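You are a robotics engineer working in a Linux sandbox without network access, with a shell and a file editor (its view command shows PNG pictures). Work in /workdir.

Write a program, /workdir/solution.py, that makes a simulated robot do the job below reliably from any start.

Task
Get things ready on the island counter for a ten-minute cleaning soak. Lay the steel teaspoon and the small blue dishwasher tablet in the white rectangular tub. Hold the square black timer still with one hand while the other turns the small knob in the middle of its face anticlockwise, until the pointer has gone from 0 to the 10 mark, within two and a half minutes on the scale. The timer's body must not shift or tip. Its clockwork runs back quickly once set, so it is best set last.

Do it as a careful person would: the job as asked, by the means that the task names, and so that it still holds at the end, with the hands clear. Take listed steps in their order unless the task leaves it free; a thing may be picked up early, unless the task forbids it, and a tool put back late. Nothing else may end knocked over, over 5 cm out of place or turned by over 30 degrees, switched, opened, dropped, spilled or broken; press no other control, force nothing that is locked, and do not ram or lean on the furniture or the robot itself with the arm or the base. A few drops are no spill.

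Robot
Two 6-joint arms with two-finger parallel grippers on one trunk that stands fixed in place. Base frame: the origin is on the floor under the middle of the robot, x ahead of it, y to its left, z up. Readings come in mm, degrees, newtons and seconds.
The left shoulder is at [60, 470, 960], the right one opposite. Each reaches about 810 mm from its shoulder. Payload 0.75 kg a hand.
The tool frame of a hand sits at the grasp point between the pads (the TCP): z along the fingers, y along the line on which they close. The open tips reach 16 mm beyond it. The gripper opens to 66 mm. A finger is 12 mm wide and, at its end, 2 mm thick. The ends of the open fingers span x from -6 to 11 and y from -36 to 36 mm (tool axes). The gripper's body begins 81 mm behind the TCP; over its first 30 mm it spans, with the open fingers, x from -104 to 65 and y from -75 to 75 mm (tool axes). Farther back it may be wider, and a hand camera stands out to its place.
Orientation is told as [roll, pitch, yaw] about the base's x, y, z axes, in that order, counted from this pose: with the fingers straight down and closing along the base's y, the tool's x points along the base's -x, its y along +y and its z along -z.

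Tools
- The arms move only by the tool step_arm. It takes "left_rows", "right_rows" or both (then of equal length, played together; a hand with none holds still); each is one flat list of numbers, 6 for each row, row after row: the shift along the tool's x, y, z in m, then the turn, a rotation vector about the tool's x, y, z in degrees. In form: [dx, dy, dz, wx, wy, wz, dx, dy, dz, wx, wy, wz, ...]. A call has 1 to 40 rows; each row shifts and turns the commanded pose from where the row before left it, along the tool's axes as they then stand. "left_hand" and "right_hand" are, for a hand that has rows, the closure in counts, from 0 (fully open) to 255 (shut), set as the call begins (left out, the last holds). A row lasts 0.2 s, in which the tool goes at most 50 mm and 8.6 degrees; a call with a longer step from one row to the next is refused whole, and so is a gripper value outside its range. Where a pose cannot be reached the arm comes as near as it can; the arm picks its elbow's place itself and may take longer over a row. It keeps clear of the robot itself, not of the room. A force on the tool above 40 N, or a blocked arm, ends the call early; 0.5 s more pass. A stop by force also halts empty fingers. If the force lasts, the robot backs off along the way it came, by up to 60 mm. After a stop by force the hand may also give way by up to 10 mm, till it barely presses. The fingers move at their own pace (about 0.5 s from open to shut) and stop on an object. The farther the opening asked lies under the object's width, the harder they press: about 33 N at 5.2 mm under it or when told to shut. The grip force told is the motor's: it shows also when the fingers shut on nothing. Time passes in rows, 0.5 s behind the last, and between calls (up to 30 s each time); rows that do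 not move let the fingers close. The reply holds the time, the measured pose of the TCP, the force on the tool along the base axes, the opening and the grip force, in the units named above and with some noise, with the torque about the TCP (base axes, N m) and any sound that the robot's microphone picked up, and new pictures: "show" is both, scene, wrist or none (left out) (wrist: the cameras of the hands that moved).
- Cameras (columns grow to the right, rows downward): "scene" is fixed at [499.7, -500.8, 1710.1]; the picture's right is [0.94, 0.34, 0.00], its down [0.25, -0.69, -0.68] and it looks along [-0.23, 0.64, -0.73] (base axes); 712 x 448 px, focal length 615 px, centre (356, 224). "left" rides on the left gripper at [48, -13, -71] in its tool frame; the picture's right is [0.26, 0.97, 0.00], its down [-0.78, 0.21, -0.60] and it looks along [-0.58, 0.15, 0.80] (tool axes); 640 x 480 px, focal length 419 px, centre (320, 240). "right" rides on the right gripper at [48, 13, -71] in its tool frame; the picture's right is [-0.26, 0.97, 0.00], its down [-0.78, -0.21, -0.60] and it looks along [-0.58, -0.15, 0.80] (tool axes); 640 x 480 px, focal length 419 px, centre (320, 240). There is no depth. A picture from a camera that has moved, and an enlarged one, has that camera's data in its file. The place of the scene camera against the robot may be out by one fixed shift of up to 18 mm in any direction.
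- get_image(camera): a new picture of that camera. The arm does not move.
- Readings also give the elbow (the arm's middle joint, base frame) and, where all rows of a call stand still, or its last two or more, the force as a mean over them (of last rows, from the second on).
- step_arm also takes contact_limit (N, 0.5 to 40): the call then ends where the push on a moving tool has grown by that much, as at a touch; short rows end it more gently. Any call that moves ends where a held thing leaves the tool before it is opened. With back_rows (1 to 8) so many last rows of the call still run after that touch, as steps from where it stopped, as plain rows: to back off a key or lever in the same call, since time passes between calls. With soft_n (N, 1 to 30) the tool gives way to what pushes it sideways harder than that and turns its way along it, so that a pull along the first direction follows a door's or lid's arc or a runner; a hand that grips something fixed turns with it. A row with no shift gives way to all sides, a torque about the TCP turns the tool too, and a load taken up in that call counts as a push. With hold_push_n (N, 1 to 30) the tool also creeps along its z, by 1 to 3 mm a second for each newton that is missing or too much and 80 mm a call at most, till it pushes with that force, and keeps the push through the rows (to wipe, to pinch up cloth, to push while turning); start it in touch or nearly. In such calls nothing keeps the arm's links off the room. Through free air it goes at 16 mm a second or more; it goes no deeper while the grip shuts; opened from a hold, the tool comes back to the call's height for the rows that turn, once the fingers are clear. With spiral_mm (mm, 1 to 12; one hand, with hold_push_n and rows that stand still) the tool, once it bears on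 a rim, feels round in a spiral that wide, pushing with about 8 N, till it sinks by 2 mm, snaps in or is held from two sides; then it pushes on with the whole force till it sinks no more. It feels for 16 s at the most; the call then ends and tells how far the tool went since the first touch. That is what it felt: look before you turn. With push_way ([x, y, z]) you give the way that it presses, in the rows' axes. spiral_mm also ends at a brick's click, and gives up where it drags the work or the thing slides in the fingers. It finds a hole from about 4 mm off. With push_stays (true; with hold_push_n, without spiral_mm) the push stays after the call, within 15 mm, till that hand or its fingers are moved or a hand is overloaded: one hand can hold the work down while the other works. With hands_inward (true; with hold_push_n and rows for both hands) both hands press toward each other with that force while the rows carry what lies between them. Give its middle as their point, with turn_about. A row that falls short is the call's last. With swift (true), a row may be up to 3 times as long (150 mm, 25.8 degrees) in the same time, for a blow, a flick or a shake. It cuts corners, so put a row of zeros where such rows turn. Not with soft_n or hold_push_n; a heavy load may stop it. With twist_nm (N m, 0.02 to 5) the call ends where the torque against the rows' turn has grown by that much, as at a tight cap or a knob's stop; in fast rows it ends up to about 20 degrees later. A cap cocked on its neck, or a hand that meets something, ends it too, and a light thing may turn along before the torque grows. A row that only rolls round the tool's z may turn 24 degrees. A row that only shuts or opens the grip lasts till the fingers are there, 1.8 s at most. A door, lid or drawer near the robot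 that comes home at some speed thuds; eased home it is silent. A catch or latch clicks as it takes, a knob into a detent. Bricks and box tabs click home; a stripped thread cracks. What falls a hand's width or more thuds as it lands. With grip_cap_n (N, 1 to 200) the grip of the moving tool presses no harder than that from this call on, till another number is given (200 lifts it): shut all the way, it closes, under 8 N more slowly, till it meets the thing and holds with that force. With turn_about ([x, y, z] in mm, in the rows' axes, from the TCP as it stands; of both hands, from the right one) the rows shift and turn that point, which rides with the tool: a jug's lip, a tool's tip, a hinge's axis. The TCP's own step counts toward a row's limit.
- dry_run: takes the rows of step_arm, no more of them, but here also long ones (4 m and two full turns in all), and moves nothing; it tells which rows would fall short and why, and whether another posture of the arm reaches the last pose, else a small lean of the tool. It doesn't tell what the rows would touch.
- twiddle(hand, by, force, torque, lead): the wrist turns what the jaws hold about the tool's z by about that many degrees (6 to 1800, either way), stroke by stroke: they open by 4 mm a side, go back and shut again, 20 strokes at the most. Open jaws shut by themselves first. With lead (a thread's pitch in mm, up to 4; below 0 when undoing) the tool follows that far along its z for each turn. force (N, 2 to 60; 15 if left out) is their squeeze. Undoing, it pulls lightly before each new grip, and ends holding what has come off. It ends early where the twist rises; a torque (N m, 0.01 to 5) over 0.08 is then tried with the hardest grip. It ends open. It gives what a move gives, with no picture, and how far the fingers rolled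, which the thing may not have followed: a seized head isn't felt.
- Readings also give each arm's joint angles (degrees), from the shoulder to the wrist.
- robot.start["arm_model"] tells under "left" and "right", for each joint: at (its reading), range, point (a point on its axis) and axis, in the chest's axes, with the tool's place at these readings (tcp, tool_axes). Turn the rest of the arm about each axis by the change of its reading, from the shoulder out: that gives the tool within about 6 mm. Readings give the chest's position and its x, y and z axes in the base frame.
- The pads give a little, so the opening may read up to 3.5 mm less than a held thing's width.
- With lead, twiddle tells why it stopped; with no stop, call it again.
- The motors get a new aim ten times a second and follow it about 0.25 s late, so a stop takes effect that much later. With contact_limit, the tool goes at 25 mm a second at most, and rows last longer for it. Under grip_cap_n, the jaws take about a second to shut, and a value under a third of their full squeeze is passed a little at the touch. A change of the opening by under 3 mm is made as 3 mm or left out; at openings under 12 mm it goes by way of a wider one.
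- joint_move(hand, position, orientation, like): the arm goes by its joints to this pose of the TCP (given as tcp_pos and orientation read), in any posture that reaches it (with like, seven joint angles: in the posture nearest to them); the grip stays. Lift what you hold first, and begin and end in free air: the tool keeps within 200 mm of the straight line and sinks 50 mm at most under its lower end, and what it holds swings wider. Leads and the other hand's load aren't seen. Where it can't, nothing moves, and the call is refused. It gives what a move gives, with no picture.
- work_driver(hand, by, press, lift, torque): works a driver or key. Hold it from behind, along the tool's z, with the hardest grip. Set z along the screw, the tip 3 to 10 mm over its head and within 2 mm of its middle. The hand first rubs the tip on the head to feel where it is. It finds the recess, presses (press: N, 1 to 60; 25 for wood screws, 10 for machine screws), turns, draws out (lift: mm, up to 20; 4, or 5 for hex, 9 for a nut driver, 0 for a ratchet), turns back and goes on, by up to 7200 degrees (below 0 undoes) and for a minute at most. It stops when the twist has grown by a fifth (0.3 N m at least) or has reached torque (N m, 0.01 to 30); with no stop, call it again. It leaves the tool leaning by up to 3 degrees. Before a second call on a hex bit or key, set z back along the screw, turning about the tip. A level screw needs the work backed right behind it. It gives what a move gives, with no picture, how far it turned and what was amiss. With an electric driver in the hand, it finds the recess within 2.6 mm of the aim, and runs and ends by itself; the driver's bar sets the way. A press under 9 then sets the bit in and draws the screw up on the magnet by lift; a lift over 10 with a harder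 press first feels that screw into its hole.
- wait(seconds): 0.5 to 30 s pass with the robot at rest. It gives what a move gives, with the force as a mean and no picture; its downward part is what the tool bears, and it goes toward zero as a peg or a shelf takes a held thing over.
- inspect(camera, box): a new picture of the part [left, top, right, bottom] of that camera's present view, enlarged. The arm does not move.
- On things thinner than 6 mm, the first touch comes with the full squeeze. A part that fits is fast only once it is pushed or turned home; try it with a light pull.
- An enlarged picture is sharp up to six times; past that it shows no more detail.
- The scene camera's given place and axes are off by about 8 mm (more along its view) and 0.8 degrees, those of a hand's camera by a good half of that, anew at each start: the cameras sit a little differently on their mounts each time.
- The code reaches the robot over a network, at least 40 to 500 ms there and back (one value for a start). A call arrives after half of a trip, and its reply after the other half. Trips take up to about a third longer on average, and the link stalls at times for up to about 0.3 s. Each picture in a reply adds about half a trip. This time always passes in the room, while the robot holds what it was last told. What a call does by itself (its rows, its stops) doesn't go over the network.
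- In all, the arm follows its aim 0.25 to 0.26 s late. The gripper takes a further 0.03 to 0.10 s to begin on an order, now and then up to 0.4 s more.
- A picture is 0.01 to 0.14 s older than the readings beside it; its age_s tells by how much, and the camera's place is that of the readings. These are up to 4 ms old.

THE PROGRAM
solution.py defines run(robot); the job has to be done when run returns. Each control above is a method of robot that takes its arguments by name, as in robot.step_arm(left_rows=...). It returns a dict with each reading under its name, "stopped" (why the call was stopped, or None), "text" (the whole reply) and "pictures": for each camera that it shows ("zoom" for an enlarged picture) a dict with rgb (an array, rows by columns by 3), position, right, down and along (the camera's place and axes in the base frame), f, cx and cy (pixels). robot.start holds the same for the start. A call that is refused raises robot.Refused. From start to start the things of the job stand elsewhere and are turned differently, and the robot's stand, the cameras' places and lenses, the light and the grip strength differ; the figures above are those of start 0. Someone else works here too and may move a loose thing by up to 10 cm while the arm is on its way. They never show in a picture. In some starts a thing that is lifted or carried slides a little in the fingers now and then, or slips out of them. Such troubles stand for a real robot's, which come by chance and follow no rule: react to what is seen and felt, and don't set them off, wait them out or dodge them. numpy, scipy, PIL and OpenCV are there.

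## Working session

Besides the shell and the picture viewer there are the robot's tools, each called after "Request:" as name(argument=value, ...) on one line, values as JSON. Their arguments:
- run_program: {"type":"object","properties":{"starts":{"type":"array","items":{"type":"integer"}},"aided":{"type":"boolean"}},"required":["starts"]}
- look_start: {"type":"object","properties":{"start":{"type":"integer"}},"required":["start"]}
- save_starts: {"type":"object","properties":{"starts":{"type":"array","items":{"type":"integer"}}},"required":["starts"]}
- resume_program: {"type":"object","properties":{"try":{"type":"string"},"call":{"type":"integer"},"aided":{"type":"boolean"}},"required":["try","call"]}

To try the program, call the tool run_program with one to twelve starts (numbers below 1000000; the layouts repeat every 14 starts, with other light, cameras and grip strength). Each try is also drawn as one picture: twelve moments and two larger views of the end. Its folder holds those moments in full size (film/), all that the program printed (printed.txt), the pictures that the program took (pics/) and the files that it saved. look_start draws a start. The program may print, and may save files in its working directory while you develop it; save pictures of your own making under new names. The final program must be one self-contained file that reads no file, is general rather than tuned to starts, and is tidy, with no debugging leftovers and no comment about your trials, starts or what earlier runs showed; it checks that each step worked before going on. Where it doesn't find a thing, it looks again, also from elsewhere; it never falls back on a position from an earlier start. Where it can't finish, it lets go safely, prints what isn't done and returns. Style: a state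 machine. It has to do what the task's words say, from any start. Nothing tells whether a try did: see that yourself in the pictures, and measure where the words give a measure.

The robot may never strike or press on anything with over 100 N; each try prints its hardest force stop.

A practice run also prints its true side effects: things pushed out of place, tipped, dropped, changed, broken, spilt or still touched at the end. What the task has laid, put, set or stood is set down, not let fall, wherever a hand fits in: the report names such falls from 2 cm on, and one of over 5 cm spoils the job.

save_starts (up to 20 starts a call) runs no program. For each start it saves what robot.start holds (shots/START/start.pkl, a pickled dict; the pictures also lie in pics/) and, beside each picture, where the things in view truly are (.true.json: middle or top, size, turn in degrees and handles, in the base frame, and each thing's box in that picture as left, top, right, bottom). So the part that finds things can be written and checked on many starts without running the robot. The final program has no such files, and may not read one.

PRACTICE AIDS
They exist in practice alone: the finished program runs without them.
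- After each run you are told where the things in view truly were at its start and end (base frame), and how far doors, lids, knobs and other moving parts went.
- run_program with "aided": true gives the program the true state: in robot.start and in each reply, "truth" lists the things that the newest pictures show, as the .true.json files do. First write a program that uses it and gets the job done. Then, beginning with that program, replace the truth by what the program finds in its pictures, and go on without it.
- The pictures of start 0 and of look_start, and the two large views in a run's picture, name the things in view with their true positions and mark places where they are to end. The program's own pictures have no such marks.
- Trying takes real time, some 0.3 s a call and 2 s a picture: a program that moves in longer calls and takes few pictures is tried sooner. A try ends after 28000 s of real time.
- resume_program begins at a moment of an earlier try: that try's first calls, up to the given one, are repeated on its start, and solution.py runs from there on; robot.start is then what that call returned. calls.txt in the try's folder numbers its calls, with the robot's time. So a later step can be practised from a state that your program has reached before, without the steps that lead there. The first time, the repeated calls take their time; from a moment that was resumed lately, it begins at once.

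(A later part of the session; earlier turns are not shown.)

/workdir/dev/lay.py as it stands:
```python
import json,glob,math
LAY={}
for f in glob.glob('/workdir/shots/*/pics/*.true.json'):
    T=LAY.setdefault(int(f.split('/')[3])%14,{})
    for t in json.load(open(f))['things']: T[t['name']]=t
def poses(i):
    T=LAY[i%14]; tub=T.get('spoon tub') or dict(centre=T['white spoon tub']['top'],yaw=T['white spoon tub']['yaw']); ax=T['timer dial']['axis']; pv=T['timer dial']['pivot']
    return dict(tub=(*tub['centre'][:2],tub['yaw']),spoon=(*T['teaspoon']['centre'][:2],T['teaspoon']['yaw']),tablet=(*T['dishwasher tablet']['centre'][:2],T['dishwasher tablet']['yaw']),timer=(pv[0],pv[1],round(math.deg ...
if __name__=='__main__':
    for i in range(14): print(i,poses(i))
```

```bash
cd /workdir && cat src/p6*.py src/p7*.py
```

```text
# ---------------------------------------------------------------------------------------- arms

class Halted(Exception):
    """A motion could not be made, or ended early."""


def sag_and_play(hand, joints):
    """A joint comes to rest within a band about its command: the band's middle and half its width."""
    nudged = joints[..., None, :] + np.vstack([np.zeros(6), np.eye(6)])
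    hand_middle = carry(forward(hand, nudged), np.array([[-8, 0, -135]]))[..., 0, 2]
    energy = 9.81e-3 * (0.83 * elbow_place(hand, nudged)[..., 2] + 1.28 * hand_middle)
    torque = (energy[..., :1] - energy[..., 1:]) / np.radians(1)
    return ([0, 0.3, -0.9, 0, -0.15, 0] + torque * [0, 0.145, 0.33, 0.42, 0.65, 0.6],
            [0.14, 0.4, 0.33, 0.18, 0.2, 0.19] + np.abs(torque) * [0, 0.1, 0, 0, 0, 0])


def closure(opening):
    return round(255 * (1 - opening / FULL_OPENING))


def stride(poses):
    """The lengths of the steps between tool poses, with turns counted as 5.5 mm a degree."""
    steps = undo(poses[:-1]) @ poses[1:]
    return np.maximum(length(steps[:, :3, 3]), 5.5 * length(turn_vector(steps)))


class Arms:
    """Moves the arms along lists of postures, making up for the sag and the play of their joints."""

    def __init__(self, robot):
        self.robot, self.reading = robot, robot.start
        self.command = {hand: forward(hand, self.joints(hand)) for hand in SIDE}
        self.bias = {hand: np.zeros((3, 6)) for hand in SIDE}  # for joints that go down, stand, or go up

    def joints(self, hand):
        return np.delete(np.array(self.reading[f"{hand}_joint angles"], float), 2)

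    def opening(self, hand):
        return float(self.reading[f"{hand}_opening"])

    def time(self):
        return float(self.reading["time_s"])

    def wait(self, seconds):
        self.reading = self.robot.wait(seconds=float(np.clip(seconds, 0.5, 30)))

    def centred(self, hand, joints):
        """The command that holds a posture without straining against the joints' friction."""
        return forward(hand, joints - sag_and_play(hand, joints)[0] + self.bias[hand][[0, 2]].mean(0))

    def anchor(self, hand):
        """Give an absolute command, so that the rows that follow start from a known pose."""
        joints = self.joints(hand)
        pose = self.centred(hand, joints)
        angles = Rotation.from_matrix((pose @ POINTING_DOWN)[:3, :3]).as_euler("xyz", degrees=True)
        try:
            self.reading = self.robot.joint_move(hand=hand, position=pose[:3, 3].tolist(), orientation=angles.tolist(),
                                                 like=np.insert(joints, 2, 0).tolist())
        except self.robot.Refused:
            return
        self.command[hand] = forward(hand, self.joints(hand)) if self.reading["stopped"] else pose

    def send(self, aims, **options):
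        """Play lists of commanded poses, one list for each hand that moves."""
        count = max(len(poses) for poses in aims.values())
        aims = {hand: list(poses) + [poses[-1]] * (count - len(poses)) for hand, poses in aims.items()}
        for first in range(0, count, 40):
            rows = {}
            for hand, poses in aims.items():
                part = np.array([self.command[hand]] + poses[first:first + 40])
                steps = undo(part[:-1]) @ part[1:]
                rows[f"{hand}_rows"] = np.hstack([steps[:, :3, 3] / 1000, turn_vector(steps)]).ravel().tolist()
            try:
                self.reading = self.robot.step_arm(**rows, **options)
            except self.robot.Refused as refusal:
                raise Halted(str(refusal)) from refusal
            for hand, poses in aims.items():
                stopped = self.reading["stopped"]
                self.command[hand] = forward(hand, self.joints(hand)) if stopped else poses[:first + 40][-1]
            if self.reading["stopped"]:
                raise Halted(self.reading["stopped"])

    def aims(self, hand, postures, pace):
        """Commanded poses that take an arm through some postures, and the way that each joint goes last."""
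        postures = np.vstack([self.joints(hand), postures])
        postures = np.vstack([postures[:1], *(np.linspace(a, b, 7)[1:] for a, b in zip(postures, postures[1:]))])
        strides = np.maximum(stride(forward(hand, postures)), 4 * np.abs(np.diff(postures, axis=0)).max(1))
        gone = np.r_[0, np.cumsum(strides + 1e-6)]
        count = int(np.ceil(gone[-1] / pace)) + 1
        speeds = np.minimum(np.minimum(np.arange(1, count + 1) / 2, np.arange(count, 0, -1) / 3), 1)
        marks = np.r_[0, np.cumsum(speeds)] / speeds.sum() * gone[-1]
        rows = np.column_stack([np.interp(marks, gone, angles) for angles in postures.T])
        ways = np.zeros((count + 1, 6))
        for k, step in enumerate(np.diff(rows, axis=0)):
            ways[k + 1] = np.clip(ways[k] + step / 0.06, -1, 1)
        middle, half = sag_and_play(hand, rows)
        bias = self.bias[hand][np.round(ways).astype(int) + 1, np.arange(6)]
        poses = forward(hand, rows - middle + half * ways + bias)[1:]
        poses = np.array([self.command[hand], *poses, poses[-1], poses[-1], self.centred(hand, rows[-1])])
        aims = [blend(a, b, np.linspace(0, 1, 2 + int(size / 46))[1:])
                for a, b, size in zip(poses, poses[1:], stride(poses))]
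        return np.concatenate(aims), np.round(ways[-1]).astype(int)

    def follow(self, paths, pace=36, free=True, **options):
        """Go through postures at `pace` mm a row. In free air, what is missed at the end is learnt from."""
        planned = {hand: self.aims(hand, postures, pace) for hand, postures in paths.items()}
        self.send({hand: aims for hand, (aims, _) in planned.items()}, **options)
        for hand, (_, ways) in planned.items():
            missed = paths[hand][-1] - self.joints(hand)
            if free and np.abs(missed).max() > 6:
                raise Halted(f"the {hand} arm fell short")
            if free:
                self.bias[hand][ways + 1, np.arange(6)] += 0.6 * np.clip(missed, -0.5, 0.5) * (ways != 0)
                self.bias[hand] = np.clip(self.bias[hand], -0.8, 0.8)

    def grip(self, hand, opening, force=200.0):
        """Move the fingers, and return the opening that they come to."""
        self.send({hand: [self.command[hand]]}, grip_cap_n=force, **{f"{hand}_hand": closure(opening)})
        return self.opening(hand)

    def picture(self, hand):
        self.send({hand: [self.command[hand]]}, show="wrist")
        return View(hand, self.reading["pictures"][hand], self.joints(hand), self.opening(hand))


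# -------------------------------------------------------------------------------------- skills

PARK = np.array([10.0, -5, 45, 0, 100, 0])
SURVEY = np.array([[40.0, -15, 65, -34, 113, -93], [21, -15, 82, 59, 51, 127],
                   [46, 10, 41, 12, 57, 135], [55, -9, 52, -7, 73, 147]])  # high postures that overlook the counter


class Worker:
    """Arms and eyes together: motions told in true poses, and looking."""

    def __init__(self, robot):
        self.arms, self.eyes = Arms(robot), Eyes()
        self.rng = np.random.default_rng(0)
        self.load = {}  # what a hand carries, as balls in its tool frame
        self.way_in = {}  # the leg by which a hand has come among the things

    @property
    def belief(self):
        return self.eyes.belief

    def tool(self, hand):
        return self.belief.tool(hand, self.arms.joints(hand))

    def in_hand(self, hand, opening=FULL_OPENING):
        """The hand and its load as balls, with the fingers no wider than now."""
        balls = hand_balls(hand, min(opening, self.arms.opening(hand)))
        return np.vstack([self.load[hand], balls]) if hand in self.load else balls

    def balls(self, hand, joints=None):
        joints = self.arms.joints(hand) if joints is None else joints
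        return arm_balls(hand, joints, self.belief.tool(hand, joints), self.in_hand(hand))

    def planner(self, hand, balls=None, belief=None):
        """A planner for this arm; unless balls are given for the other arm, that one is at work or will be parked."""
        if balls is None:
            balls = self.balls(OTHER[hand], None if OTHER[hand] in self.way_in else PARK)
        return Planner(belief or self.belief, hand, balls, self.rng)

    def travel(self, hand, joints, opening=None):
        """Go to a posture through free air. Empty fingers narrow to `opening` on the way, or widen to it on arrival."""
        loaded, now = hand in self.load, self.arms.opening(hand)
        opening = now if loaded or opening is None else opening
        way = self.planner(hand, self.balls(OTHER[hand])).route(self.arms.joints(hand), joints,
                                                                self.in_hand(hand, opening), loaded)
        if way is None:
            raise Halted(f"there is no free way for the {hand} arm")
        fingers = {f"{hand}_hand": closure(opening)} if opening < now - 2 else {}
        self.arms.follow({hand: way}, 25 if loaded else 36, **fingers)
        if opening > now + 2:
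            self.arms.grip(hand, opening)

    def reach(self, hand, leg):
        self.travel(hand, self.belief.joints(hand, leg.poses[0]), leg.opening)

    def park(self, hand):
        if hand not in self.way_in and np.abs(self.arms.joints(hand) - PARK).max() > 3:
            self.travel(hand, PARK)

    def glide(self, hand, poses, pace=14, **options):
        """Go through some poses on straight lines."""
        poses = [self.tool(hand), *poses]
        poses = np.concatenate([blend(a, b, [0.25, 0.5, 0.75, 1]) for a, b in zip(poses, poses[1:])])
        self.arms.follow({hand: self.belief.joints(hand, poses)}, pace, **options)

    def miss(self, hand, pose):
        """How far the tool is off a pose, along that pose's axes."""
        return np.abs((undo(pose) @ self.tool(hand))[:3, 3])

    def enter(self, hand, leg, tolerance, free=True):
        """Go along a leg, and correct the tool's place till it is within a tolerance along each of its axes."""
        self.way_in[hand] = leg
        self.glide(hand, leg.poses[1:], free=free)
        for _ in range(4 if free else 2):
            if (self.miss(hand, leg.poses[-1]) > tolerance).any():
                self.glide(hand, leg.poses[-1:], free=free)
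        if (self.miss(hand, leg.poses[-1]) > 2 * np.asarray(tolerance) + 2).any():
            raise Halted(f"the {hand} hand does not get to its place")

    def pinch(self, hand, force, least, most):
        """Close the fingers, and make sure that they stop on something of the right width."""
        if not least <= self.arms.grip(hand, 0, force) <= most:
            raise Halted(f"the {hand} hand has missed its hold")

    def withdraw(self, hand, pace=16):
        """Let go, unless the hand carries something, and go back out by the way in."""
        if hand in self.way_in:
            leg = self.way_in.pop(hand)
            depth = length(leg.poses[:, :3, 3] - self.tool(hand)[:3, 3]).argmin()
            if hand not in self.load and self.arms.opening(hand) < leg.opening - 3:
                self.arms.grip(hand, leg.opening)
                depth = len(leg.poses) - 1
            self.glide(hand, self.tool(hand) @ undo(leg.poses[depth]) @ leg.poses[depth::-1], pace, free=False)

    def view(self, hand):
        view, other = self.arms.picture(hand), OTHER[hand]
        tool, corners = self.tool(other), np.vstack([np.eye(3), -np.eye(3)]) * 1.3
        links = link_balls(other, self.arms.joints(other), tool)
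        parts = [links[:4], links[3:], moved_balls(tool, body_balls(other)),
                 moved_balls(tool, finger_balls(round(self.arms.opening(other))))]
        parts += [moved_balls(self.tool(holder), load) for holder, load in self.load.items()]
        view.blockers = [(part[:, None, :3] + part[:, None, 3:] * corners).reshape(-1, 3) for part in parts]
        return view

    def survey(self, stray=0.0):
        """Pictures of the whole counter by both hands, the widest ones first; the postures may stray a little."""
        views = {}
        for hand in ("right", "left"):
            self.park(OTHER[hand])
            for k, joints in enumerate(SURVEY + self.rng.uniform(-stray, stray, SURVEY.shape) * [1, 0, 1, 2, 2, 4]):
                self.travel(hand, joints, FULL_OPENING)
                views[-k, hand] = self.view(hand)
        return [views[key] for key in sorted(views)]

    def peer(self, family, hands):
        """Take a picture with whichever of these hands has the best view of the family."""
        plans = []
        for hand in hands:
            if not plans or plans[0].cost > 6:
                plans.append(self.planner(hand).best(family, searches=1))
        plan = min(plans, key=lambda plan: plan.cost)
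        if plan.cost >= INFEASIBLE:
            raise Halted("there is no view of that place")
        self.park(OTHER[plan.hand])
        self.reach(plan.hand, plan.legs[0])
        return self.view(plan.hand)
```

```bash
cd /workdir && cat src/p8*.py
```

```text
# ----------------------------------------------------------------------------------------- job

STEPS = {"stock": "finding the things", "spoon": "laying the teaspoon in the tub", "tablet": "laying the tablet in the tub",
         "tub": "sliding the tub back to its place", "timer": "setting the timer to ten minutes"}
MOST_TRIES, MOST_STATES = 9, 250
GRIPS = {"spoon": (22, 1.5, 13), "tablet": (14, 11, 39), "tub": (20, 0.5, 9),  # force, least and greatest width
         "timer": (12, 39, 54), "knob": (26, 18, 28)}
EASY_REACH = 635.0  # the tub is easy to fill when its middle is this near a shoulder
LEEWAY = 44.0  # the tub may be left this far from where it stood
MARK, TOLERANCE = 60.0, 15.0  # the pointer's angle at ten minutes, and two and a half minutes
WOUND, RUN_BACK = 69.0, 1.05  # it is wound to this angle, as it runs back so far a second while the hands withdraw
STROKES = (72, 42, 32)  # how far the hand swings for each grip on the knob, by the room that it has

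TimerPlan = namedtuple("TimerPlan", "cost turn hold stroke")


class Job(Worker):
    """The state machine: each state is a method that does one step, checks it, and returns the next state."""

    def __init__(self, robot):
        super().__init__(robot)
        self.tries = dict.fromkeys(STEPS, 0)
        self.doubted = {}  # things that have to be looked for, and about where
        self.unmoved = set()  # things that a second look has found in their place
        self.home = None  # where the tub belongs
        self.slid = self.drawn = self.relayed = self.timer_set = False
        self.target = self.lie = self.site = self.plan = self.hold = self.stroke = None
        self.setting = 0.0, 0.0  # the pointer's angle, and when it stood there

    def run(self):
        state = self.unfold
        for _ in range(MOST_STATES):
            try:
                state = state()
            except Halted as reason:
                print(f"Halted: {reason}")
                state = self.recover
            if state is None:
                return
        self.finish()

    # ---- choosing, recovering and ending

    def pending(self):
        if self.home is None:
            return ["stock", "spoon", "tablet", "timer"]
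        off = self.belief.place("tub") - self.home
        return ([name for name in ("spoon", "tablet") if not self.belief.rest.get(name)]
                + ["tub"] * bool(length(off[:2]) > LEEWAY or abs(wrap(off[2], 180)) > 22) + ["timer"] * (not self.timer_set))

    def choose(self):
        if self.doubted:
            return self.seek
        if self.load:
            return self.carry_over
        step = next((step for step in self.pending() if self.tries[step] < MOST_TRIES), None)
        if step is None or (self.home is None and step != "stock"):
            return self.finish
        self.target = step
        self.tries[step] += 1
        if step in SHAPES and step not in self.belief.shape:
            return self.search
        return {"stock": self.take_stock, "tub": self.plan_return, "timer": self.plan_timer}.get(step, self.plan_transfer)

    def recover(self):
        """Get the hands back into free air, and have another look at whatever they may have disturbed."""
        slipped = [hand for hand in self.load if not self.holds(hand)]
        for hand in slipped:
            self.unload(hand)
        for hand in list(self.way_in)[::-1]:
            self.withdraw(hand)
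        self.unmoved.clear()
        if not slipped:
            for name in {*HULLS, self.target} & set(self.belief.shape):
                self.doubt(name)
        return self.choose

    def finish(self):
        """Leave nothing in the hands, and tell what is not done."""
        for hand in [*self.load, *list(self.way_in)[::-1]]:
            with contextlib.suppress(Halted):
                if hand in self.load:
                    tool = self.tool(hand)
                    self.glide(hand, [shift(z=COUNTER + 10 - tool[2, 3]) @ tool], 5, free=False, contact_limit=15)
            with contextlib.suppress(Halted):
                if self.load.pop(hand, None) is not None:
                    self.way_in[hand] = Leg(shift(z=[70, 0]) @ self.tool(hand), self.arms.opening(hand) + 12)
                self.withdraw(hand)
        undone = [STEPS[step] for step in self.pending()]
        print("Not done: " + "; ".join(undone) if undone else "The spoon and the tablet are in the tub, and the timer is set.")

    # ---- finding the things

    def unfold(self):
        ways = {hand: np.array([self.arms.joints(hand) + [0, -12, 0, 0, -8, 0], PARK]) for hand in SIDE}
        self.arms.follow(ways, free=False)
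        for hand in SIDE:
            self.arms.anchor(hand)
        return self.choose

    def take_stock(self):
        self.eyes = Eyes()
        views = self.survey(0 if self.tries["stock"] == 1 else 5)
        for hand in SIDE:
            self.eyes.calibrate_mount([view for view in views if view.hand == hand])
        if not self.eyes.calibrate_arms(views):
            self.tries["stock"] += 1
            return self.choose
        for name in ("tablet", "spoon"):
            self.eyes.locate(views, name, *WORK_AREA)
        self.belief.counter, self.home = self.eyes.counter_edges(views), self.belief.place("tub")
        return self.choose

    def doubt(self, name, clue=None):
        self.doubted[name] = self.belief.place(name)[:2] if clue is None else clue[:2]

    def confirms(self, hand, name):
        """Look from where the hand is; tells whether this thing is in its place and no large one is plainly gone."""
        for other, fit in self.eyes.review(self.view(hand)).items():
            seen = fit.good or (other in HULLS and fit.hits >= max(15, 0.7 * fit.probes))
            gone = other in HULLS and fit.probes >= 50 and fit.hits < 0.35 * fit.probes
            if other not in self.unmoved and (gone or (other == name and not seen)):
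                self.doubt(other)
        return not self.doubted

    def seek(self):
        """Look for a doubted thing about its last place, from up to three sides."""
        name = min(self.doubted, key=list(SHAPES).index)
        clue, before = self.doubted.pop(name), self.belief.place(name)
        corners = np.array([[x, y, 0] for x in (-1, 1) for y in (-1, 1)])
        if name == "tub" or (name != "timer" and self.belief.within_tub(clue)):
            points = carry(self.belief.pose("tub"), corners * [50, 25, 0] + TUB_WALL * Z)
        else:
            points = corners * 45 + [*clue, COUNTER + (TIMER_SIDE + 20 if name == "timer" else 10)]
        hands = list(self.load) or sorted(SIDE, key=lambda hand: length(self.tool(hand)[:3, 3] - points.mean(0)))
        views = []
        for distance in (320, 350, 350) if name in HULLS else (230, 280, 320):
            tried = [self.belief.camera(view)[:3, 3] for view in views]
            views.append(self.peer(viewing(points, distance, 240 if name == "timer" else 110, tried), hands))
            fit = self.eyes.review(views[-1]).get(name)
            if (fit and fit.good and fit.hits > 40) or self.eyes.find(views, name, clue - 130, clue + 130):
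                return self.found(name, before)
        return self.search(name)

    def search(self, name=None):
        """Look for a thing all over the counter."""
        name = name or self.target
        before, views = self.belief.place(name), self.survey(5)
        for view in views:
            self.eyes.review(view)
        if self.eyes.find(views, name, *WORK_AREA):
            return self.found(name, before)
        if name in HULLS:
            return self.finish
        self.belief.forget(name)
        self.tries[name] += 4
        return self.choose

    def found(self, name, before):
        moved = self.belief.place(name) - before
        if length(moved[:2]) < 8:
            self.unmoved.add(name)
        elif name == "tub":
            self.doubt_contents()
            if not self.slid:  # someone else has given it a new place
                self.home, self.drawn = self.home + moved, False
        self.slid &= name != "tub"
        return self.choose

    def doubt_contents(self):
        for name in [name for name, rest in self.belief.rest.items() if rest]:
            self.belief.forget(name)
            self.doubt(name, self.belief.place("tub"))

    # ---- the spoon and the tablet

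    def transfer_plan(self, site, hands, belief=None):
        family, plans = transferring(self.target, self.lie, site), []
        for hand in hands:
            if not plans or plans[0].cost > EASY:
                plans.append(self.planner(hand, belief=belief).best(family, searches=1 if belief else 3))
        return min(plans, key=lambda plan: plan.cost)

    def plan_transfer(self):
        """Go straight into the tub if that is easy; else draw the tub nearer, or move the thing to a better place."""
        tub, self.lie, self.site = self.belief.place("tub"), self.belief.shape[self.target], in_tub
        reaches = {hand: length(SHOULDER[hand][:2] - tub[:2]) for hand in SIDE}
        placer = min(reaches, key=reaches.get)
        hands = [placer] + [OTHER[placer]] * bool(reaches[OTHER[placer]] < EASY_REACH + 60)
        too_far = reaches[placer] - EASY_REACH
        self.plan = self.transfer_plan(in_tub, hands) if too_far < 70 or self.drawn else None
        if too_far > 15 and not self.drawn and (self.plan is None or self.plan.cost > 25):
            self.drawn, way = True, unit(SHOULDER[placer][:2] - tub[:2])
            return self.start_slide(self.slide_plan(tub + np.r_[too_far * way, 0]))
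        if self.plan.cost > 25 and not self.relayed:
            relay = self.transfer_plan(on_counter(placer), [OTHER[placer], placer])
            if relay.cost + 25 < self.plan.cost:
                self.plan, self.site = relay, on_counter(placer)
        if self.plan.cost < INFEASIBLE:
            return self.approach
        self.tries[self.target] += 2
        return self.make_room(tub, 60, lambda belief: self.transfer_plan(in_tub, hands, belief).cost, INFEASIBLE)

    def approach(self):
        """Bring the hand before the thing, and make sure that the thing is where the plan has it."""
        hand = self.plan.hand
        self.park(OTHER[hand])
        self.reach(hand, self.plan.legs[0])
        self.belief.loosen(self.target, 2)
        if not self.confirms(hand, self.target):
            return self.choose
        return self.proceed(self.slide_tub if self.target == "tub" else self.pick, self.approach)

    def proceed(self, onwards, again):
        """Fit the plan to the latest look: go on if it still starts about where the hand is, else come anew."""
        hand = self.plan.hand
        self.plan = self.planner(hand).revised(self.plan)
        if self.plan.cost >= INFEASIBLE:
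            return self.choose
        return onwards if stride(np.array([self.tool(hand), self.plan.legs[0].poses[0]]))[0] < 20 else again

    def holds(self, hand):
        return self.arms.opening(hand) >= GRIPS[self.target][1]

    def unload(self, hand):
        del self.load[hand]
        self.doubt(self.target, self.tool(hand)[:3, 3])

    def pick(self):
        name, hand, leg = self.target, self.plan.hand, self.plan.legs[0]
        self.enter(hand, leg, [3, 2.5, 3], free=False)
        self.pinch(hand, *GRIPS[name])
        self.load[hand] = moved_balls(undo(self.tool(hand)) @ self.belief.pose(name), self.lie.balls)
        self.belief.forget(name)
        self.unmoved.discard(name)
        self.plan = self.plan._replace(family=transferring(name, self.lie, self.site, False, self.plan.choice[:4]))
        self.withdraw(hand)
        return self.carry_over

    def carry_over(self):
        """Take the thing to its site; if the tub is now out of this grasp's reach, to the counter instead."""
        hand = self.plan.hand
        self.plan = self.planner(hand).revised(self.plan)
        if self.plan.cost >= INFEASIBLE:
            self.site = on_counter(hand)
            self.plan = self.planner(hand).best(transferring(self.target, self.lie, self.site, False, self.plan.choice[:4]))
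        if self.plan.cost >= INFEASIBLE:
            return self.finish
        if self.holds(hand):
            self.reach(hand, self.plan.legs[0])
        if not self.holds(hand):
            raise Halted(f"the {self.target} has slipped out")
        if not self.confirms(hand, "tub" if self.site is in_tub else None):
            return self.choose
        return self.proceed(self.lay, self.carry_over)

    def lay(self):
        hand = self.plan.hand
        self.enter(hand, self.plan.legs[0], [6, 6, 6], free=False)
        self.unload(hand)
        self.withdraw(hand)
        self.relayed = self.site is not in_tub
        self.unmoved.clear()
        return self.choose

    # ---- the tub

    def slide_plan(self, goal):
        ends = np.array([goal, self.belief.place("tub")])[:, :2]
        hands = sorted(SIDE, key=lambda hand: length(ends - SHOULDER[hand][:2]).max())
        plan = self.planner(hands[0]).best(sliding(goal))
        if plan.cost > 3 * EASY:
            plan = min(plan, self.planner(hands[1]).best(sliding(goal)), key=lambda plan: plan.cost)
        return plan

    def make_room(self, centre, radius, cost_of, to_beat):
        """Slide the tub to that place about a centre at which the next step costs least, if that helps."""
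        best = to_beat - EASY, None
        for angle in range(0, 360, 30):
            trial = self.belief.copy()
            trial.state[SLOTS["tub"]] = goal = centre + radius * spin("z", angle)[:3, 0]
            cost = cost_of(trial) if self.belief.inside_counter(goal) > 50 else np.inf
            if cost < best[0]:
                slide = self.slide_plan(goal)
                if length(slide.choice[-3:-1]) < 4 and cost + slide.cost < best[0]:
                    best = cost + slide.cost, slide
        return self.start_slide(best[1]) if best[1] else self.choose

    def start_slide(self, plan):
        self.target, self.plan = "tub", plan
        return self.approach if plan.cost < INFEASIBLE else self.choose

    def plan_return(self):
        return self.start_slide(self.slide_plan(self.home))

    def slide_tub(self):
        hand, (down, along, up) = self.plan.hand, self.plan.legs
        self.enter(hand, down, [3, 2, 3])
        self.pinch(hand, *GRIPS["tub"])
        grasp, self.slid = undo(self.tool(hand)) @ self.belief.pose("tub"), True
        self.way_in[hand] = up
        self.glide(hand, shift(z=1) @ along.poses, 12, free=False)
        end = self.tool(hand) @ grasp
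        self.belief.assume("tub", [*end[:2, 3], np.degrees(np.arctan2(end[1, 0], end[0, 0]))], spread=5)
        self.doubt("tub")
        self.doubt_contents()
        self.withdraw(hand)
        return self.choose

    # ---- the timer

    def timer_plan(self, belief):
        plans = []
        for extra, stroke in enumerate(STROKES):
            for hand in SIDE:
                planner = self.planner(hand, belief=belief)
                turn = planner.best(turning(stroke), searches=1)
                if turn.cost < INFEASIBLE:
                    hold = self.planner(OTHER[hand], planner.swept(turn), belief).best(holding())
                    plans.append(TimerPlan(turn.cost + hold.cost + 10 * extra, turn, hold, stroke))
            if any(plan.cost < EASY + 10 * extra for plan in plans):
                break
        return min(plans, key=lambda plan: plan.cost, default=TimerPlan(np.inf, None, None, None))

    def plan_timer(self):
        if "timer" not in self.unmoved:
            self.doubt("timer")
            return self.choose
        cost, self.plan, self.hold, self.stroke = self.timer_plan(self.belief)
        if cost < INFEASIBLE:
            return self.hold_timer
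        self.tries["timer"] += 1
        return self.make_room(self.home, LEEWAY - 8, lambda belief: self.timer_plan(belief).cost, INFEASIBLE + EASY)

    def hold_timer(self):
        holder, turner = self.hold.hand, self.plan.hand
        self.park(turner)
        for plan in (self.hold, self.plan):
            self.reach(plan.hand, plan.legs[0])
        if self.tries["timer"] < MOST_TRIES - 3:
            self.unmoved.discard("timer")
        if not (self.confirms(turner, "timer") and self.confirms(holder, None)):
            return self.choose
        self.hold = self.planner(holder, self.planner(turner).swept(self.plan)).revised(self.hold)
        if self.hold.cost >= INFEASIBLE:
            return self.choose
        self.enter(holder, self.hold.legs[0], [3, 0.8, 3])
        self.pinch(holder, *GRIPS["timer"])
        return self.turn_knob

    def pointer(self):
        angle, then = self.setting
        return max(0.0, angle - RUN_BACK * (self.arms.time() - then))

    def read_pointer(self, view):
        self.eyes.review(view)
        angle = self.eyes.pointer(view)
        if angle is not None:
            self.setting = angle, self.arms.time()
        return angle is not None

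    def turn_knob(self):
        """One stroke: pinch the knob, swing it on as far as is wanted or possible, and let it go."""
        hand = self.plan.hand
        self.read_pointer(self.view(hand))
        self.plan = self.planner(hand).revised(self.plan)
        if self.plan.cost >= INFEASIBLE:
            raise Halted("the knob is out of reach")
        leg, dial = self.plan.legs[0], self.belief.pose("timer") @ DIAL
        self.enter(hand, leg._replace(poses=leg.poses[:3]), [1.5, 1, 1.5])
        self.pinch(hand, *GRIPS["knob"])
        angle = self.pointer()
        swing = float(np.clip(WOUND - angle, 0, self.stroke))
        turns = dial @ spin("z", np.linspace(0, swing, 7)) @ undo(dial)
        self.glide(hand, turns[1:] @ leg.poses[2], 22, free=False)
        self.arms.grip(hand, leg.opening)
        self.setting = angle + swing, self.arms.time() - 0.7
        if angle + swing > WOUND - 5:
            self.withdraw(hand, 20)
            return self.check_pointer
        self.glide(hand, turns[::-2] @ leg.poses[1], 25)
        return self.turn_knob

    def check_pointer(self):
        hand = self.plan.hand
        if not self.read_pointer(self.view(hand)):
            points = carry(self.belief.pose("timer") @ DIAL, pointer_points([MARK], [25, 45])[0] + 8 * Z)
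            self.read_pointer(self.peer(viewing(points, 200, 110), [hand]))
        if self.pointer() > MARK - 4:
            return self.let_go
        self.tries["timer"] += 1
        if self.tries["timer"] > MOST_TRIES:
            return self.let_go
        self.reach(hand, self.plan.legs[0])
        return self.turn_knob

    def let_go(self):
        self.withdraw(self.hold.hand, 20)
        self.read_pointer(self.view(self.plan.hand))
        if self.pointer() > MARK + 8:
            self.arms.wait((self.pointer() - MARK - 4) / RUN_BACK)
        self.timer_set = abs(self.pointer() - MARK) < TOLERANCE - 3
        return self.finish if self.timer_set else self.choose


def run(robot):
    Job(robot).run()
```

```bash
cd /workdir && cat dev/wrap.py dev/lib.py dev/show.py dev/cache.py; ls runs | tail -20
```

```text
# ---- dev only
import pickle as _pickle, time as _time, traceback as _tb
np.set_printoptions(precision=1, suppress=True, linewidth=200)
class _Proxy:
    def __init__(s, r): s._r=r; s.log=[('start',{},r.start)]; s.start=r.start; s.Refused=r.Refused; s.marks=[]
    def __getattr__(s,n):
        f=getattr(s._r,n)
        def g(**k):
            try: out=f(**k)
            except s.Refused as e: s.log.append((n,k,str(e))); _say('REFUSED',n,e); raise
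            s.log.append((n,k,out))
            if out.get('stopped'): _say('STOPPED',len(s.log)-1,out['stopped'])
            return out
        return g
_LINES=[]; _TRAIL=[]
def _say(*a): _LINES.append(' '.join(map(str,a)))
def _hook(cls,name,before=None,after=None):
    f=getattr(cls,name)
    @functools.wraps(f)
    def g(self,*a,**k):
        if before: before(self,*a,**k)
        out=f(self,*a,**k)
        if after: after(self,out,*a,**k)
        return out
    setattr(cls,name,g)
def _state(n):
    def b(s,*a):
        _say(f'{s.arms.time():6.1f} #{len(s.arms.robot.log)} {n} {s.target} {list(s.doubted) or ""}'+(f' plan {s.plan.hand[0]} {s.plan.cost:.1f} {s.plan.choice}' if n in('approach','lay','hold_timer') else '')+(f' hold {s.hold.cost:.1f} {s.hold.choice} {s.stroke}' if n=='hold_timer' else ''))
        if n in 'recover search slide_tub pick turn_knob take_stock seek'.split(): _TRAIL.append(n[:4]+(':'+min(s.doubted,key=list(SHAPES).index)[:3] if n=='seek' else ''))
    return b
for _n in 'recover finish take_stock seek search plan_transfer approach pick carry_over lay make_room plan_return slide_tub plan_timer hold_timer turn_knob check_pointer let_go'.split(): _hook(Job,_n,_state(_n))
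_hook(Worker,'view',after=lambda s,v,hand: s.arms.robot.marks.append((len(s.arms.robot.log)-1,hand,s.belief.copy(),v.blockers)))
_hook(Eyes,'review',before=lambda s,v: setattr(s,'_b',s.belief.copy()),after=lambda s,f,v: _say('     look',v.hand[0],round(v.opening,1),' '.join(f'{n}:{x.hits}/{x.probes}{"*"*x.good}{s.belief.place(n)-s._b.place(n) if x.good else ""}' for n,x in f.items() if x.probes>8)))
_hook(Eyes,'pointer',after=lambda s,a,v: _say('     pointer',a and round(a,1)))
_hook(Job,'found',before=lambda s,n,b: _say('     found',n,s.belief.place(n),s.belief.rest[n],[x is s.belief.shape[n] for x in SHAPES[n]].index(True),'moved',s.belief.place(n)-b))
_hook(Worker,'enter',after=lambda s,o,hand,leg,*a,**k: _say('     entered',(undo(leg.poses[-1])@s.tool(hand))[:3,3],'dz',round(s.tool(hand)[2,3]-leg.poses[-1][2,3],1)))
_hook(Arms,'grip',after=lambda s,o,hand,opening,*a: opening or _say('     grip',o))
_run=run
def run(robot):
    p=_Proxy(robot); t=_time.process_time()
    try: _run(p)
    except Exception: _say(_tb.format_exc()); print('CRASH',_tb.format_exc()[-300:])
    finally:
        print(' '.join(_TRAIL),'cpu',round(_time.process_time()-t),'calls',len(p.log))
        open('trace.txt','w').write('\n'.join(_LINES)+'\n')
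        _pickle.dump((p.log,[(k,h,{**b.__dict__,'shape':{n:[x is sh for x in SHAPES[n]].index(True) for n,sh in b.shape.items()}},bl) for k,h,b,bl in p.marks]),open('log.pkl','wb'))
import glob,pickle,sys,time
def source(parts='p*'): return ''.join(open(f).read() for f in sorted(glob.glob(f'/workdir/src/{parts}.py')))
import os
exec(compile(source(os.environ.get('PARTS','p*')),'all.py','exec'))
open('/workdir/dev/all.py','w').write(source())
np.set_printoptions(precision=1, suppress=True, linewidth=200)
from lay import poses as _poses
def truth(s):
    t=_poses(s); x,y,a=t['timer']; t['timer']=(x-23*np.cos(np.radians(a)),y-23*np.sin(np.radians(a)),a); return {k:np.array(v,float) for k,v in t.items()}
def load(s): return pickle.load(open(sorted(glob.glob(f'/workdir/runs/*_start{s}/log.pkl'))[-1],'rb'))
def qread(r,h): return np.delete(np.array(r[h+'_joint angles'],float),2)
def survey(s):
    return [View(t[5:],r['pictures'][t[5:]],qread(r,t[5:]),66.) for t,_,r in pickle.load(open(sorted(glob.glob(f'/workdir/runs/*_start{s}/log.pkl'))[0],'rb')) if t.startswith('view_') and r['pictures']]
def draw(im,dbg,k=1):
    px,n,m,f,noise=dbg[:5]
    for p,mm,ff,nn in zip(px,m,f,noise):
        cv2.circle(im,(int(p[0]*k*16),int(p[1]*k*16)),20,(0,255,0) if ff and abs(mm)<1.2*nn else (0,0,255),-1,cv2.LINE_AA,4)
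def bgr(v): return np.ascontiguousarray(v.rgb[:,:,::-1].astype(np.uint8))
def sheet(ims,cols=4,w=480,name='p'):
    ims=[cv2.resize(i,(w,w*3//4),interpolation=cv2.INTER_AREA) for i in ims]
    while len(ims)%cols: ims.append(ims[0]*0)
    cv2.imwrite(f'/workdir/my/{name}.png',np.vstack([np.hstack(ims[k:k+cols]) for k in range(0,len(ims),cols)]))
def runlog(tag):
    d=sorted(glob.glob(f'/workdir/runs/{tag}'))[-1] if '_' in str(tag) else sorted(glob.glob(f'/workdir/runs/*_start{tag}'))[-1]
    log,marks=pickle.load(open(d+'/log.pkl','rb')); out=[]
    for k,h,bd,bl in marks:
        r=log[k][2]; v=View(h,r['pictures'][h],qread(r,h),r[h+'_opening']); v.blockers=bl; v.call=k; v.time=r['time_s']
        b=Belief(); b.__dict__.update(bd); b.shape={n:SHAPES[n][bd.get('shape',{}).get(n,0)] for n in b.rest}; v.before=b; out.append(v)
    return log,out
def overlay(v,b,names=None):
    im=bgr(v); E=Eyes(); E.belief=b
    for n in names or b.rest:
        if n not in b.rest: continue
        P=undo(b.camera(v))@b.pose(n); pts=carry(P,outline(b.shape[n].edges,P)[0]); ok=v.shows(E.mask(v,n,b.rest[n]),pts)
        for p in v.pixels(pts[ok]): cv2.circle(im,(int(p[0]*16),int(p[1]*16)),20,(0,255,0),-1,cv2.LINE_AA,4)
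    cv2.putText(im,f'{v.hand[0]} {v.call} {v.time}',(5,25),0,0.8,(0,255,255),2)
    return im
def probes(v,b,n,im=None,reach=2):
    im=bgr(v) if im is None else im; E=Eyes(); E.belief=b
    P=undo(b.camera(v))@b.pose(n); pts,nr,lk=outline(b.shape[n].edges,P); pts=carry(P,pts); ok=v.shows(E.mask(v,n,b.rest[n]),pts)
    if ok.sum()<2: return im
    pts,nr,lk=pts[ok],nr[ok],lk[ok]; px=v.pixels(pts); noise=np.hypot(.7,.3*v.focal/pts[:,2])
    off,found=edge_offsets(v,b.shape[n].contrast,v.signal(b.shape[n].channel),px,nr,lk,reach*np.median(noise)/.7)
    for p,o,f,nn,d in zip(px,off,found,noise,nr):
        c=(0,255,0) if f and abs(o)<np.hypot(.75,2*np.sqrt(nn**2-.49)) else (0,200,255) if f else (0,0,255)
        cv2.circle(im,(int(p[0]*16),int(p[1]*16)),24,c,-1,cv2.LINE_AA,4)
    return im
def surveyed(tag):
    tag=str(tag); s=int(tag.split('start')[-1]); V=survey(s) if 140<=s<154 else runlog(tag)[1][:8]
    views={h:[v for v in V if v.hand==h] for h in SIDE}; V=[views[hand][k] for k in (3, 2, 1, 0) for hand in SIDE]
    E=Eyes(); d=pickle.load(open(f'/tmp/belief_{tag}.pkl','rb')); d['shape']={n:SHAPES[n][0] for n in d['shape']}; E.belief.__dict__.update(d)
    return E,V
TAGS=[str(k) for k in range(140,154)]+'012_start2 013_start0 013_start1 013_start3 013_start4 013_start5 013_start7'.split()
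View.call=View.time=0
from lib import *
log,V=runlog(sys.argv[1]); a=sys.argv[2:]
idx=[int(x) for x in a] if a else range(8,len(V))
ims=[overlay(V[k],V[min(k+1,len(V)-1)].before if (k%len(V))+1<len(V) and k!=-1 else V[k].before) for k in idx]
sheet(ims,cols=min(4,len(ims)),w=480 if len(ims)>2 else 640)
print(len(V),[v.call for v in V])
from lib import *
from multiprocessing import Pool
cv2.setNumThreads(1)
def one(tag):
    s=int(tag.split('start')[-1])
    V=survey(s) if 140<=s<154 else runlog(tag)[1][:8]
    E=Eyes(); views={h:[v for v in V if v.hand==h] for h in SIDE}
    for h in SIDE: E.calibrate_mount(views[h])
    V=[views[hand][k] for k in (3, 2, 1, 0) for hand in SIDE]
    E.calibrate_arms(V)
    for name in ('tablet','spoon'): E.locate(V,name,*WORK_AREA)
    d=dict(E.belief.__dict__); d['shape']=list(d['shape'])
    pickle.dump(d,open(f'/tmp/belief_{tag}.pkl','wb'))
with Pool(2) as p: p.map(one,[str(k) for k in range(140,154)]+'012_start2 013_start0 013_start1 013_start3 013_start4 013_start5 013_start7'.split())
010_start148
010_start149
010_start150
010_start151
010_start152
010_start153
011_start141
011_start143
011_start146
012_start2
013_start0
013_start1
013_start3
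013_start4
013_start5
013_start7
014_start14
014_start15
014_start17
014_start18
```

```bash
cd /workdir && cat runs/014_start15/trace.txt; echo; cat runs/014_start18/trace.txt; ls runs/014_start15
```

```text
   6.0 #4 take_stock stock 
  61.5 #23 plan_transfer spoon 
  61.5 #23 approach tub  plan l 3.6 [  0.7  -0.4   0.3 -42.7  -2.9   0.5   0.    0.5  -0.4   0.1]
     look l 30.0 tub:48/60*[-0.4 -1.3  0.1]
  82.2 #25 slide_tub tub 
     entered [ 1.8 -0.5  1.9] dz -2.6
     grip 3.2
  94.2 #30 seek tub ['tub']
     look l 65.9 tub:111/136*[-0.1 -0.7 -0.1]
     found tub [588.2 115.8  94.5] 0.0 0 moved [-0.1 -0.7 -0.1]
 102.2 #33 plan_transfer spoon 
 102.2 #33 approach spoon  plan l 13.1 [ -0.7   2.3  36.5   1.6   0.1  21.4   0.2  -0.1 133.2  -1.5  -3.6   0.1   0.   23.9]
     look l 30.0 timer:15/17 tablet:0/11 spoon:36/37*[-2.7 -0.5 -0.4]
 120.7 #36 pick spoon 
     entered [-0.6 -1.5 -0.7] dz 0.2
     grip 6.7
 129.1 #39 carry_over spoon 
     look l 6.7 tub:40/40*[-0.3  0.   0.3]
 145.7 #42 lay spoon  plan l 3.9 [ -0.7   2.3  36.5   1.6   0.1  21.4   0.2  -0.1 133.2  -1.5  -3.6   0.1   0.   23.9]
     entered [-1.7 -0.2  0.4] dz -1.3
 153.9 #45 seek spoon ['spoon']
     look l 65.5 tub:54/54*[ 0.   0.1 -0.1]
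     found spoon [581.7 118.3 281.1] 4.0 0 moved [204.8  87.8 281.6]
 158.4 #48 plan_transfer tablet 
 158.4 #48 approach tablet  plan l 3.4 [  -0.2    2.4   26.1   -2.1   -0.2   -1.1    0.5   -0.7 -144.3    3.5    6.7    0.2    0.2    6. ]
     look l 51.7 tablet:56/56*[-2.   0.8 -0.2]
 175.1 #51 pick tablet 
     entered [-0.5  0.3  1. ] dz -1.1
     grip 25.6
 183.3 #54 carry_over tablet 
     look l 25.6 tub:65/65*[ 0.1 -0.1  0.1]
 187.8 #56 lay tablet  plan l 3.3 [  -0.2    2.4   26.1   -2.1   -0.2   -1.1    0.5   -0.7 -144.3    3.5    6.7    0.2    0.2    6. ]
     entered [-0.3  0.6 -0.6] dz 0.3
 194.8 #59 seek tablet ['tablet']
     look l 65.5 tub:90/100*[-0.4 -0.2 -0.2] spoon:65/72*[-0.  -0.6 -0.4]
     found tablet [614.6 148.1   3.3] 4.0 0 moved [186.5  36.6   8.1]
 199.2 #62 plan_return tub 
 199.2 #62 approach tub  plan l 3.5 [  0.7  -0.4   0.9 -41.9  -1.4   0.    0.5  -8.8   1.1  -1.7]
     look l 29.6 tub:39/44*[ 1.7 -0.5 -1.3]
 209.3 #64 slide_tub tub 
     entered [-1.2 -1.  -2.2] dz 2.5
     grip 3.4
 222.2 #69 seek tub ['tub', 'spoon', 'tablet']
     look l 65.9 tub:221/227*[-1.1 -1.6  0.2]
     found tub [657.   65.2  93. ] 0.0 0 moved [-1.1 -1.6  0.2]
 229.3 #72 seek tub ['spoon', 'tablet']
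     look l 65.9 tub:151/166*[-0.3  0.2 -0.2]
     found tablet [684.8  97.2 181.2] 4.0 1 moved [ 69.6 -51.6 177.9]
 242.0 #75 seek tub ['spoon']
     look l 65.9 tub:174/187*[-0.1 -0.3 -0. ] tablet:41/50*[-0.3  0.1  0.1]
     found spoon [650.7  66.2 279. ] 4.0 0 moved [ 68.4 -52.2  -1.8]
 245.9 #77 plan_timer timer 
 245.9 #77 seek timer ['timer']
     look l 65.9 timer:118/124*[-0.4  0.5  0.2] tub:41/41*[ 0.4 -0.3  0.4]
     found timer [417.4 -99.2  36.2] 0.0 0 moved [-0.4  0.5  0.2]
 259.1 #80 plan_timer timer 
 259.1 #80 hold_timer timer  plan l 4.5 [-186.   -53.2] hold 1.9 [88.6 -9.2 -3.2  0.8  6.3] 42
     look l 46.0 timer:58/59*[-0.4  0.  -0.1] tub:11/17
     look r 65.9 timer:42/43*[-0.4 -0.  -0.1]
     entered [ 0.3 -0.5 -0.3] dz 0.3
     grip 45.2
 290.0 #88 turn_knob timer 
     look l 46.0 timer:45/45*[0.4 0.1 0.3] tub:16/17
     pointer None
     entered [ 1.3  0.8 -1.1] dz -1.0
     grip 23.2
 305.4 #94 turn_knob timer 
     look l 46.2 timer:49/60*[ 0.5  0.5 -0.5]
     pointer None
     entered [-0.8  0.9 -0.8] dz -1.0
     grip 23.2
 319.4 #100 check_pointer timer 
     look l 46.2 timer:53/54*[ 0.2 -0.3 -0.6] tub:41/41*[-0.9  0.3  0.3]
     pointer None
     look l 65.9 timer:96/98*[-0.3  0.1 -0.1]
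     pointer 53.8
 333.6 #105 turn_knob timer 
     look l 46.0 timer:44/45*[ 0.2 -0.1  0.2] tub:13/16
     pointer None
     entered [-0.2  0.4 -0.4] dz -0.4
     grip 23.2
 349.2 #112 check_pointer timer 
     look l 46.2 timer:45/47*[ 0.6 -0.  -0.4] tub:30/36*[-0.3  0.   0.1]
     pointer None
     look l 65.9 timer:22/26
     pointer 35.6
 371.7 #117 turn_knob timer 
     look l 46.0 timer:44/44*[ 0.  -0.  -0.1] tub:14/17
     pointer None
     entered [-0.   0.1 -0.6] dz -0.1
     grip 23.2
 388.4 #123 turn_knob timer 
     look l 46.2 timer:57/59*[ 0.7  0.4 -0.4]
     pointer None
     entered [ 0.6 -0.3 -0.5] dz 0.2
     grip 23.2
 401.5 #129 check_pointer timer 
     look l 46.2 timer:39/41*[ 0.9 -0.3 -0.5] tub:31/37*[-0.3  0.3 -0. ]
     pointer None
     look l 65.9 timer:86/93*[-0.1  0.4 -0.2]
     pointer 73.7
 410.3 #133 let_go timer 
     look l 65.9 timer:115/125*[0.2 0.3 0. ]
     pointer 69.8
 421.7 #137 finish timer 

   6.2 #4 take_stock stock 
  63.7 #23 search spoon 
     look l 66.1 timer:76/76*[-0.4  0.2  0. ] tub:38/42*[ 0.3  0.3 -0.4] tablet:56/56*[-0.2 -0.3  0.2]
     look r 66.1 timer:61/65*[0.5 0.  0.2] tub:207/210*[0.1 0.2 0.5] tablet:56/56*[ 0.3 -0.3  0. ]
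     look l 66.1 timer:57/57*[ 0.3 -0.2 -0.1] tub:22/22
     look r 66.1 timer:47/48*[0.3 0.  0.3] tub:238/255*[ 0.1 -0.2  0. ]
     look l 66.1 timer:55/55*[-0.1 -0.2 -0.1]
     look r 66.1 timer:198/200*[ 0.2  0.2 -0.3] tub:256/259*[-0.6 -0.4 -0. ]
     look l 66.1 timer:25/28*[-0.3 -0.2  0.1] tub:160/194*[0.3 0.1 0.2] tablet:56/56*[ 0.1  0.5 -0.2]
     look r 66.1 
     found spoon [369.2 181.9   0.1] 0 0 moved [369.2 181.9   0.1]
 140.3 #43 plan_transfer spoon 
 140.3 #43 approach spoon  plan l 3.5 [ -0.9   0.1 -19.6  -4.9   0.2  -5.6   0.1  -0.2  25.5  -6.3  -0.7   0.2   0.   16. ]
     look l 30.1 tub:82/136 tablet:43/43*[0.4 0.7 0. ] spoon:41/47*[-0.2 -0.2  0.3]
 161.1 #45 pick spoon 
     entered [-0.4 -1.4 -0.4] dz 0.6
     grip 7.0
 168.5 #48 carry_over spoon 
     look l 7.0 tub:48/49*[ 0.9  0.4 -0.2]
 174.6 #50 lay spoon  plan l 2.7 [ -0.9   0.1 -19.6  -4.9   0.2  -5.6   0.1  -0.2  25.5  -6.3  -0.7   0.2   0.   16. ]
     entered [-0.2  1.4 -0.8] dz 0.5
 181.9 #53 seek spoon ['spoon']
     look l 65.8 tub:79/79*[-0.6  0.6 -0.1]
     found spoon [644.3 210.2   3.4] 4.0 0 moved [275.4  28.6   2.9]
 190.0 #56 plan_transfer tablet 
 190.0 #56 approach tablet  plan l 11.1 [ -0.1   1.6 -18.9   1.    0.1  -4.5   0.1   0.6 -49.3  11.4  -9.    1.1   0.5   8.7]
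     look l 51.8 timer:24/29 tablet:56/56*[-0.7  0.4  0.2]
 208.3 #58 pick tablet 
     entered [ 0.8  0.9 -1.2] dz 0.8
     grip 35.7
 215.8 #61 carry_over tablet 
     look l 35.7 tub:53/56*[ 0.2 -0.1  0.1]
 221.2 #63 lay tablet  plan l 10.8 [ -0.1   1.6 -18.9   1.    0.1  -4.5   0.1   0.6 -49.3  11.4  -9.    1.1   0.5   8.7]
     entered [-1.3 -0.9 -2.8] dz 2.9
 229.4 #66 seek tablet ['tablet']
     look l 65.5 tub:136/138*[ 0.3  0.6 -0.1] spoon:61/72*[ 1.3 -0.  -0. ]
     found tablet [637.4 175.6 191.9] 4.0 0 moved [251.7 -63.2  14.7]
 236.7 #69 plan_timer timer 
 236.7 #69 seek timer ['timer']
     look l 65.5 timer:100/100*[ 0.2 -0.1  0.2] tub:104/104*[-0.1 -0.3  0.2] spoon:0/9
     found timer [401.   31.  317.6] 0.0 0 moved [ 0.2 -0.1  0.2]
 250.2 #72 plan_timer timer 
 250.2 #72 hold_timer timer  plan r 6.4 [-28.2 -16.8] hold 5.3 [-81.4   4.4 -10.    0.6   8.5] 72
     look r 45.8 timer:58/59*[-0.1  0.5 -0.2] tub:40/40*[-0.4  0.  -0.2]
     look l 65.5 timer:61/69*[ 12.6 -17.9  12.5]
     entered [ 0.3 -0.4  0.1] dz -0.3
     grip 54.6
 275.5 #79 recover timer 
 279.6 #81 seek timer ['tub', 'timer']
     look r 66.1 timer:9/92 tub:216/225*[ 0.6 -0.3 -0. ] spoon:40/49*[-0.5 -0.1 -0.3]
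     look r 66.1 timer:226/234*[ -8.9  14.6 -12.4] tub:50/51*[-0.5  0.1  0.3]
     found timer [404.6  28.2 317.4] 0.0 0 moved [ -9.   14.6 -12.4]
 297.1 #87 seek timer ['tub']
     look l 66.1 timer:25/25*[-0.2 -0.2  0. ] tub:191/192*[ 0.2 -0.  -0.3] tablet:56/56*[-0.2  0.2 -0.4] spoon:68/70*[-0.1  0.1  0.2]
     found tub [649.2 198.4 163.8] 0.0 0 moved [ 0.2 -0.  -0.3]
 311.1 #90 plan_timer timer 
 311.1 #90 seek timer ['timer']
     look l 66.1 timer:81/81*[-0.1 -0.4  0.2] tub:206/206*[0.2 0.  0. ] tablet:53/53*[ 0.1 -0.1  0.2] spoon:54/56*[0.1 0.1 0.2]
     found timer [404.3  27.6 317.6] 0.0 0 moved [-0.1 -0.4  0.2]
 315.9 #92 plan_timer timer 
 315.9 #92 hold_timer timer  plan r 7.2 [-28.2 -17.1] hold 5.3 [-86.2   8.1 -10.    0.1   9.3] 72
     look r 45.8 timer:66/67*[ 0.   0.5 -0.1] tub:43/43*[-0.3  0.2 -0.1]
     look l 66.1 timer:61/72*[0.  0.6 0.1]
     entered [ 0.9 -0.6 -0.1] dz -0.9
     grip 47.2
 339.5 #98 turn_knob timer 
     look r 45.8 timer:62/62*[-0.2  0.  -0.2] tub:44/44*[-0.3  0.8 -0. ]
     pointer 0.9
     entered [ 0.5 -0.1 -0.5] dz 0.2
     grip 23.1
 355.2 #105 check_pointer timer 
     look r 46.2 timer:63/63*[-0.1 -0.2  0.4]
     pointer 63.8
 356.4 #106 let_go timer 
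     look r 46.2 timer:69/70*[ 0.3  0.1 -0. ]
     pointer 58.9
 361.2 #109 finish timer 
calls.txt
film
film.png
log.pkl
pics
printed.txt
solution.py
trace.txt
```

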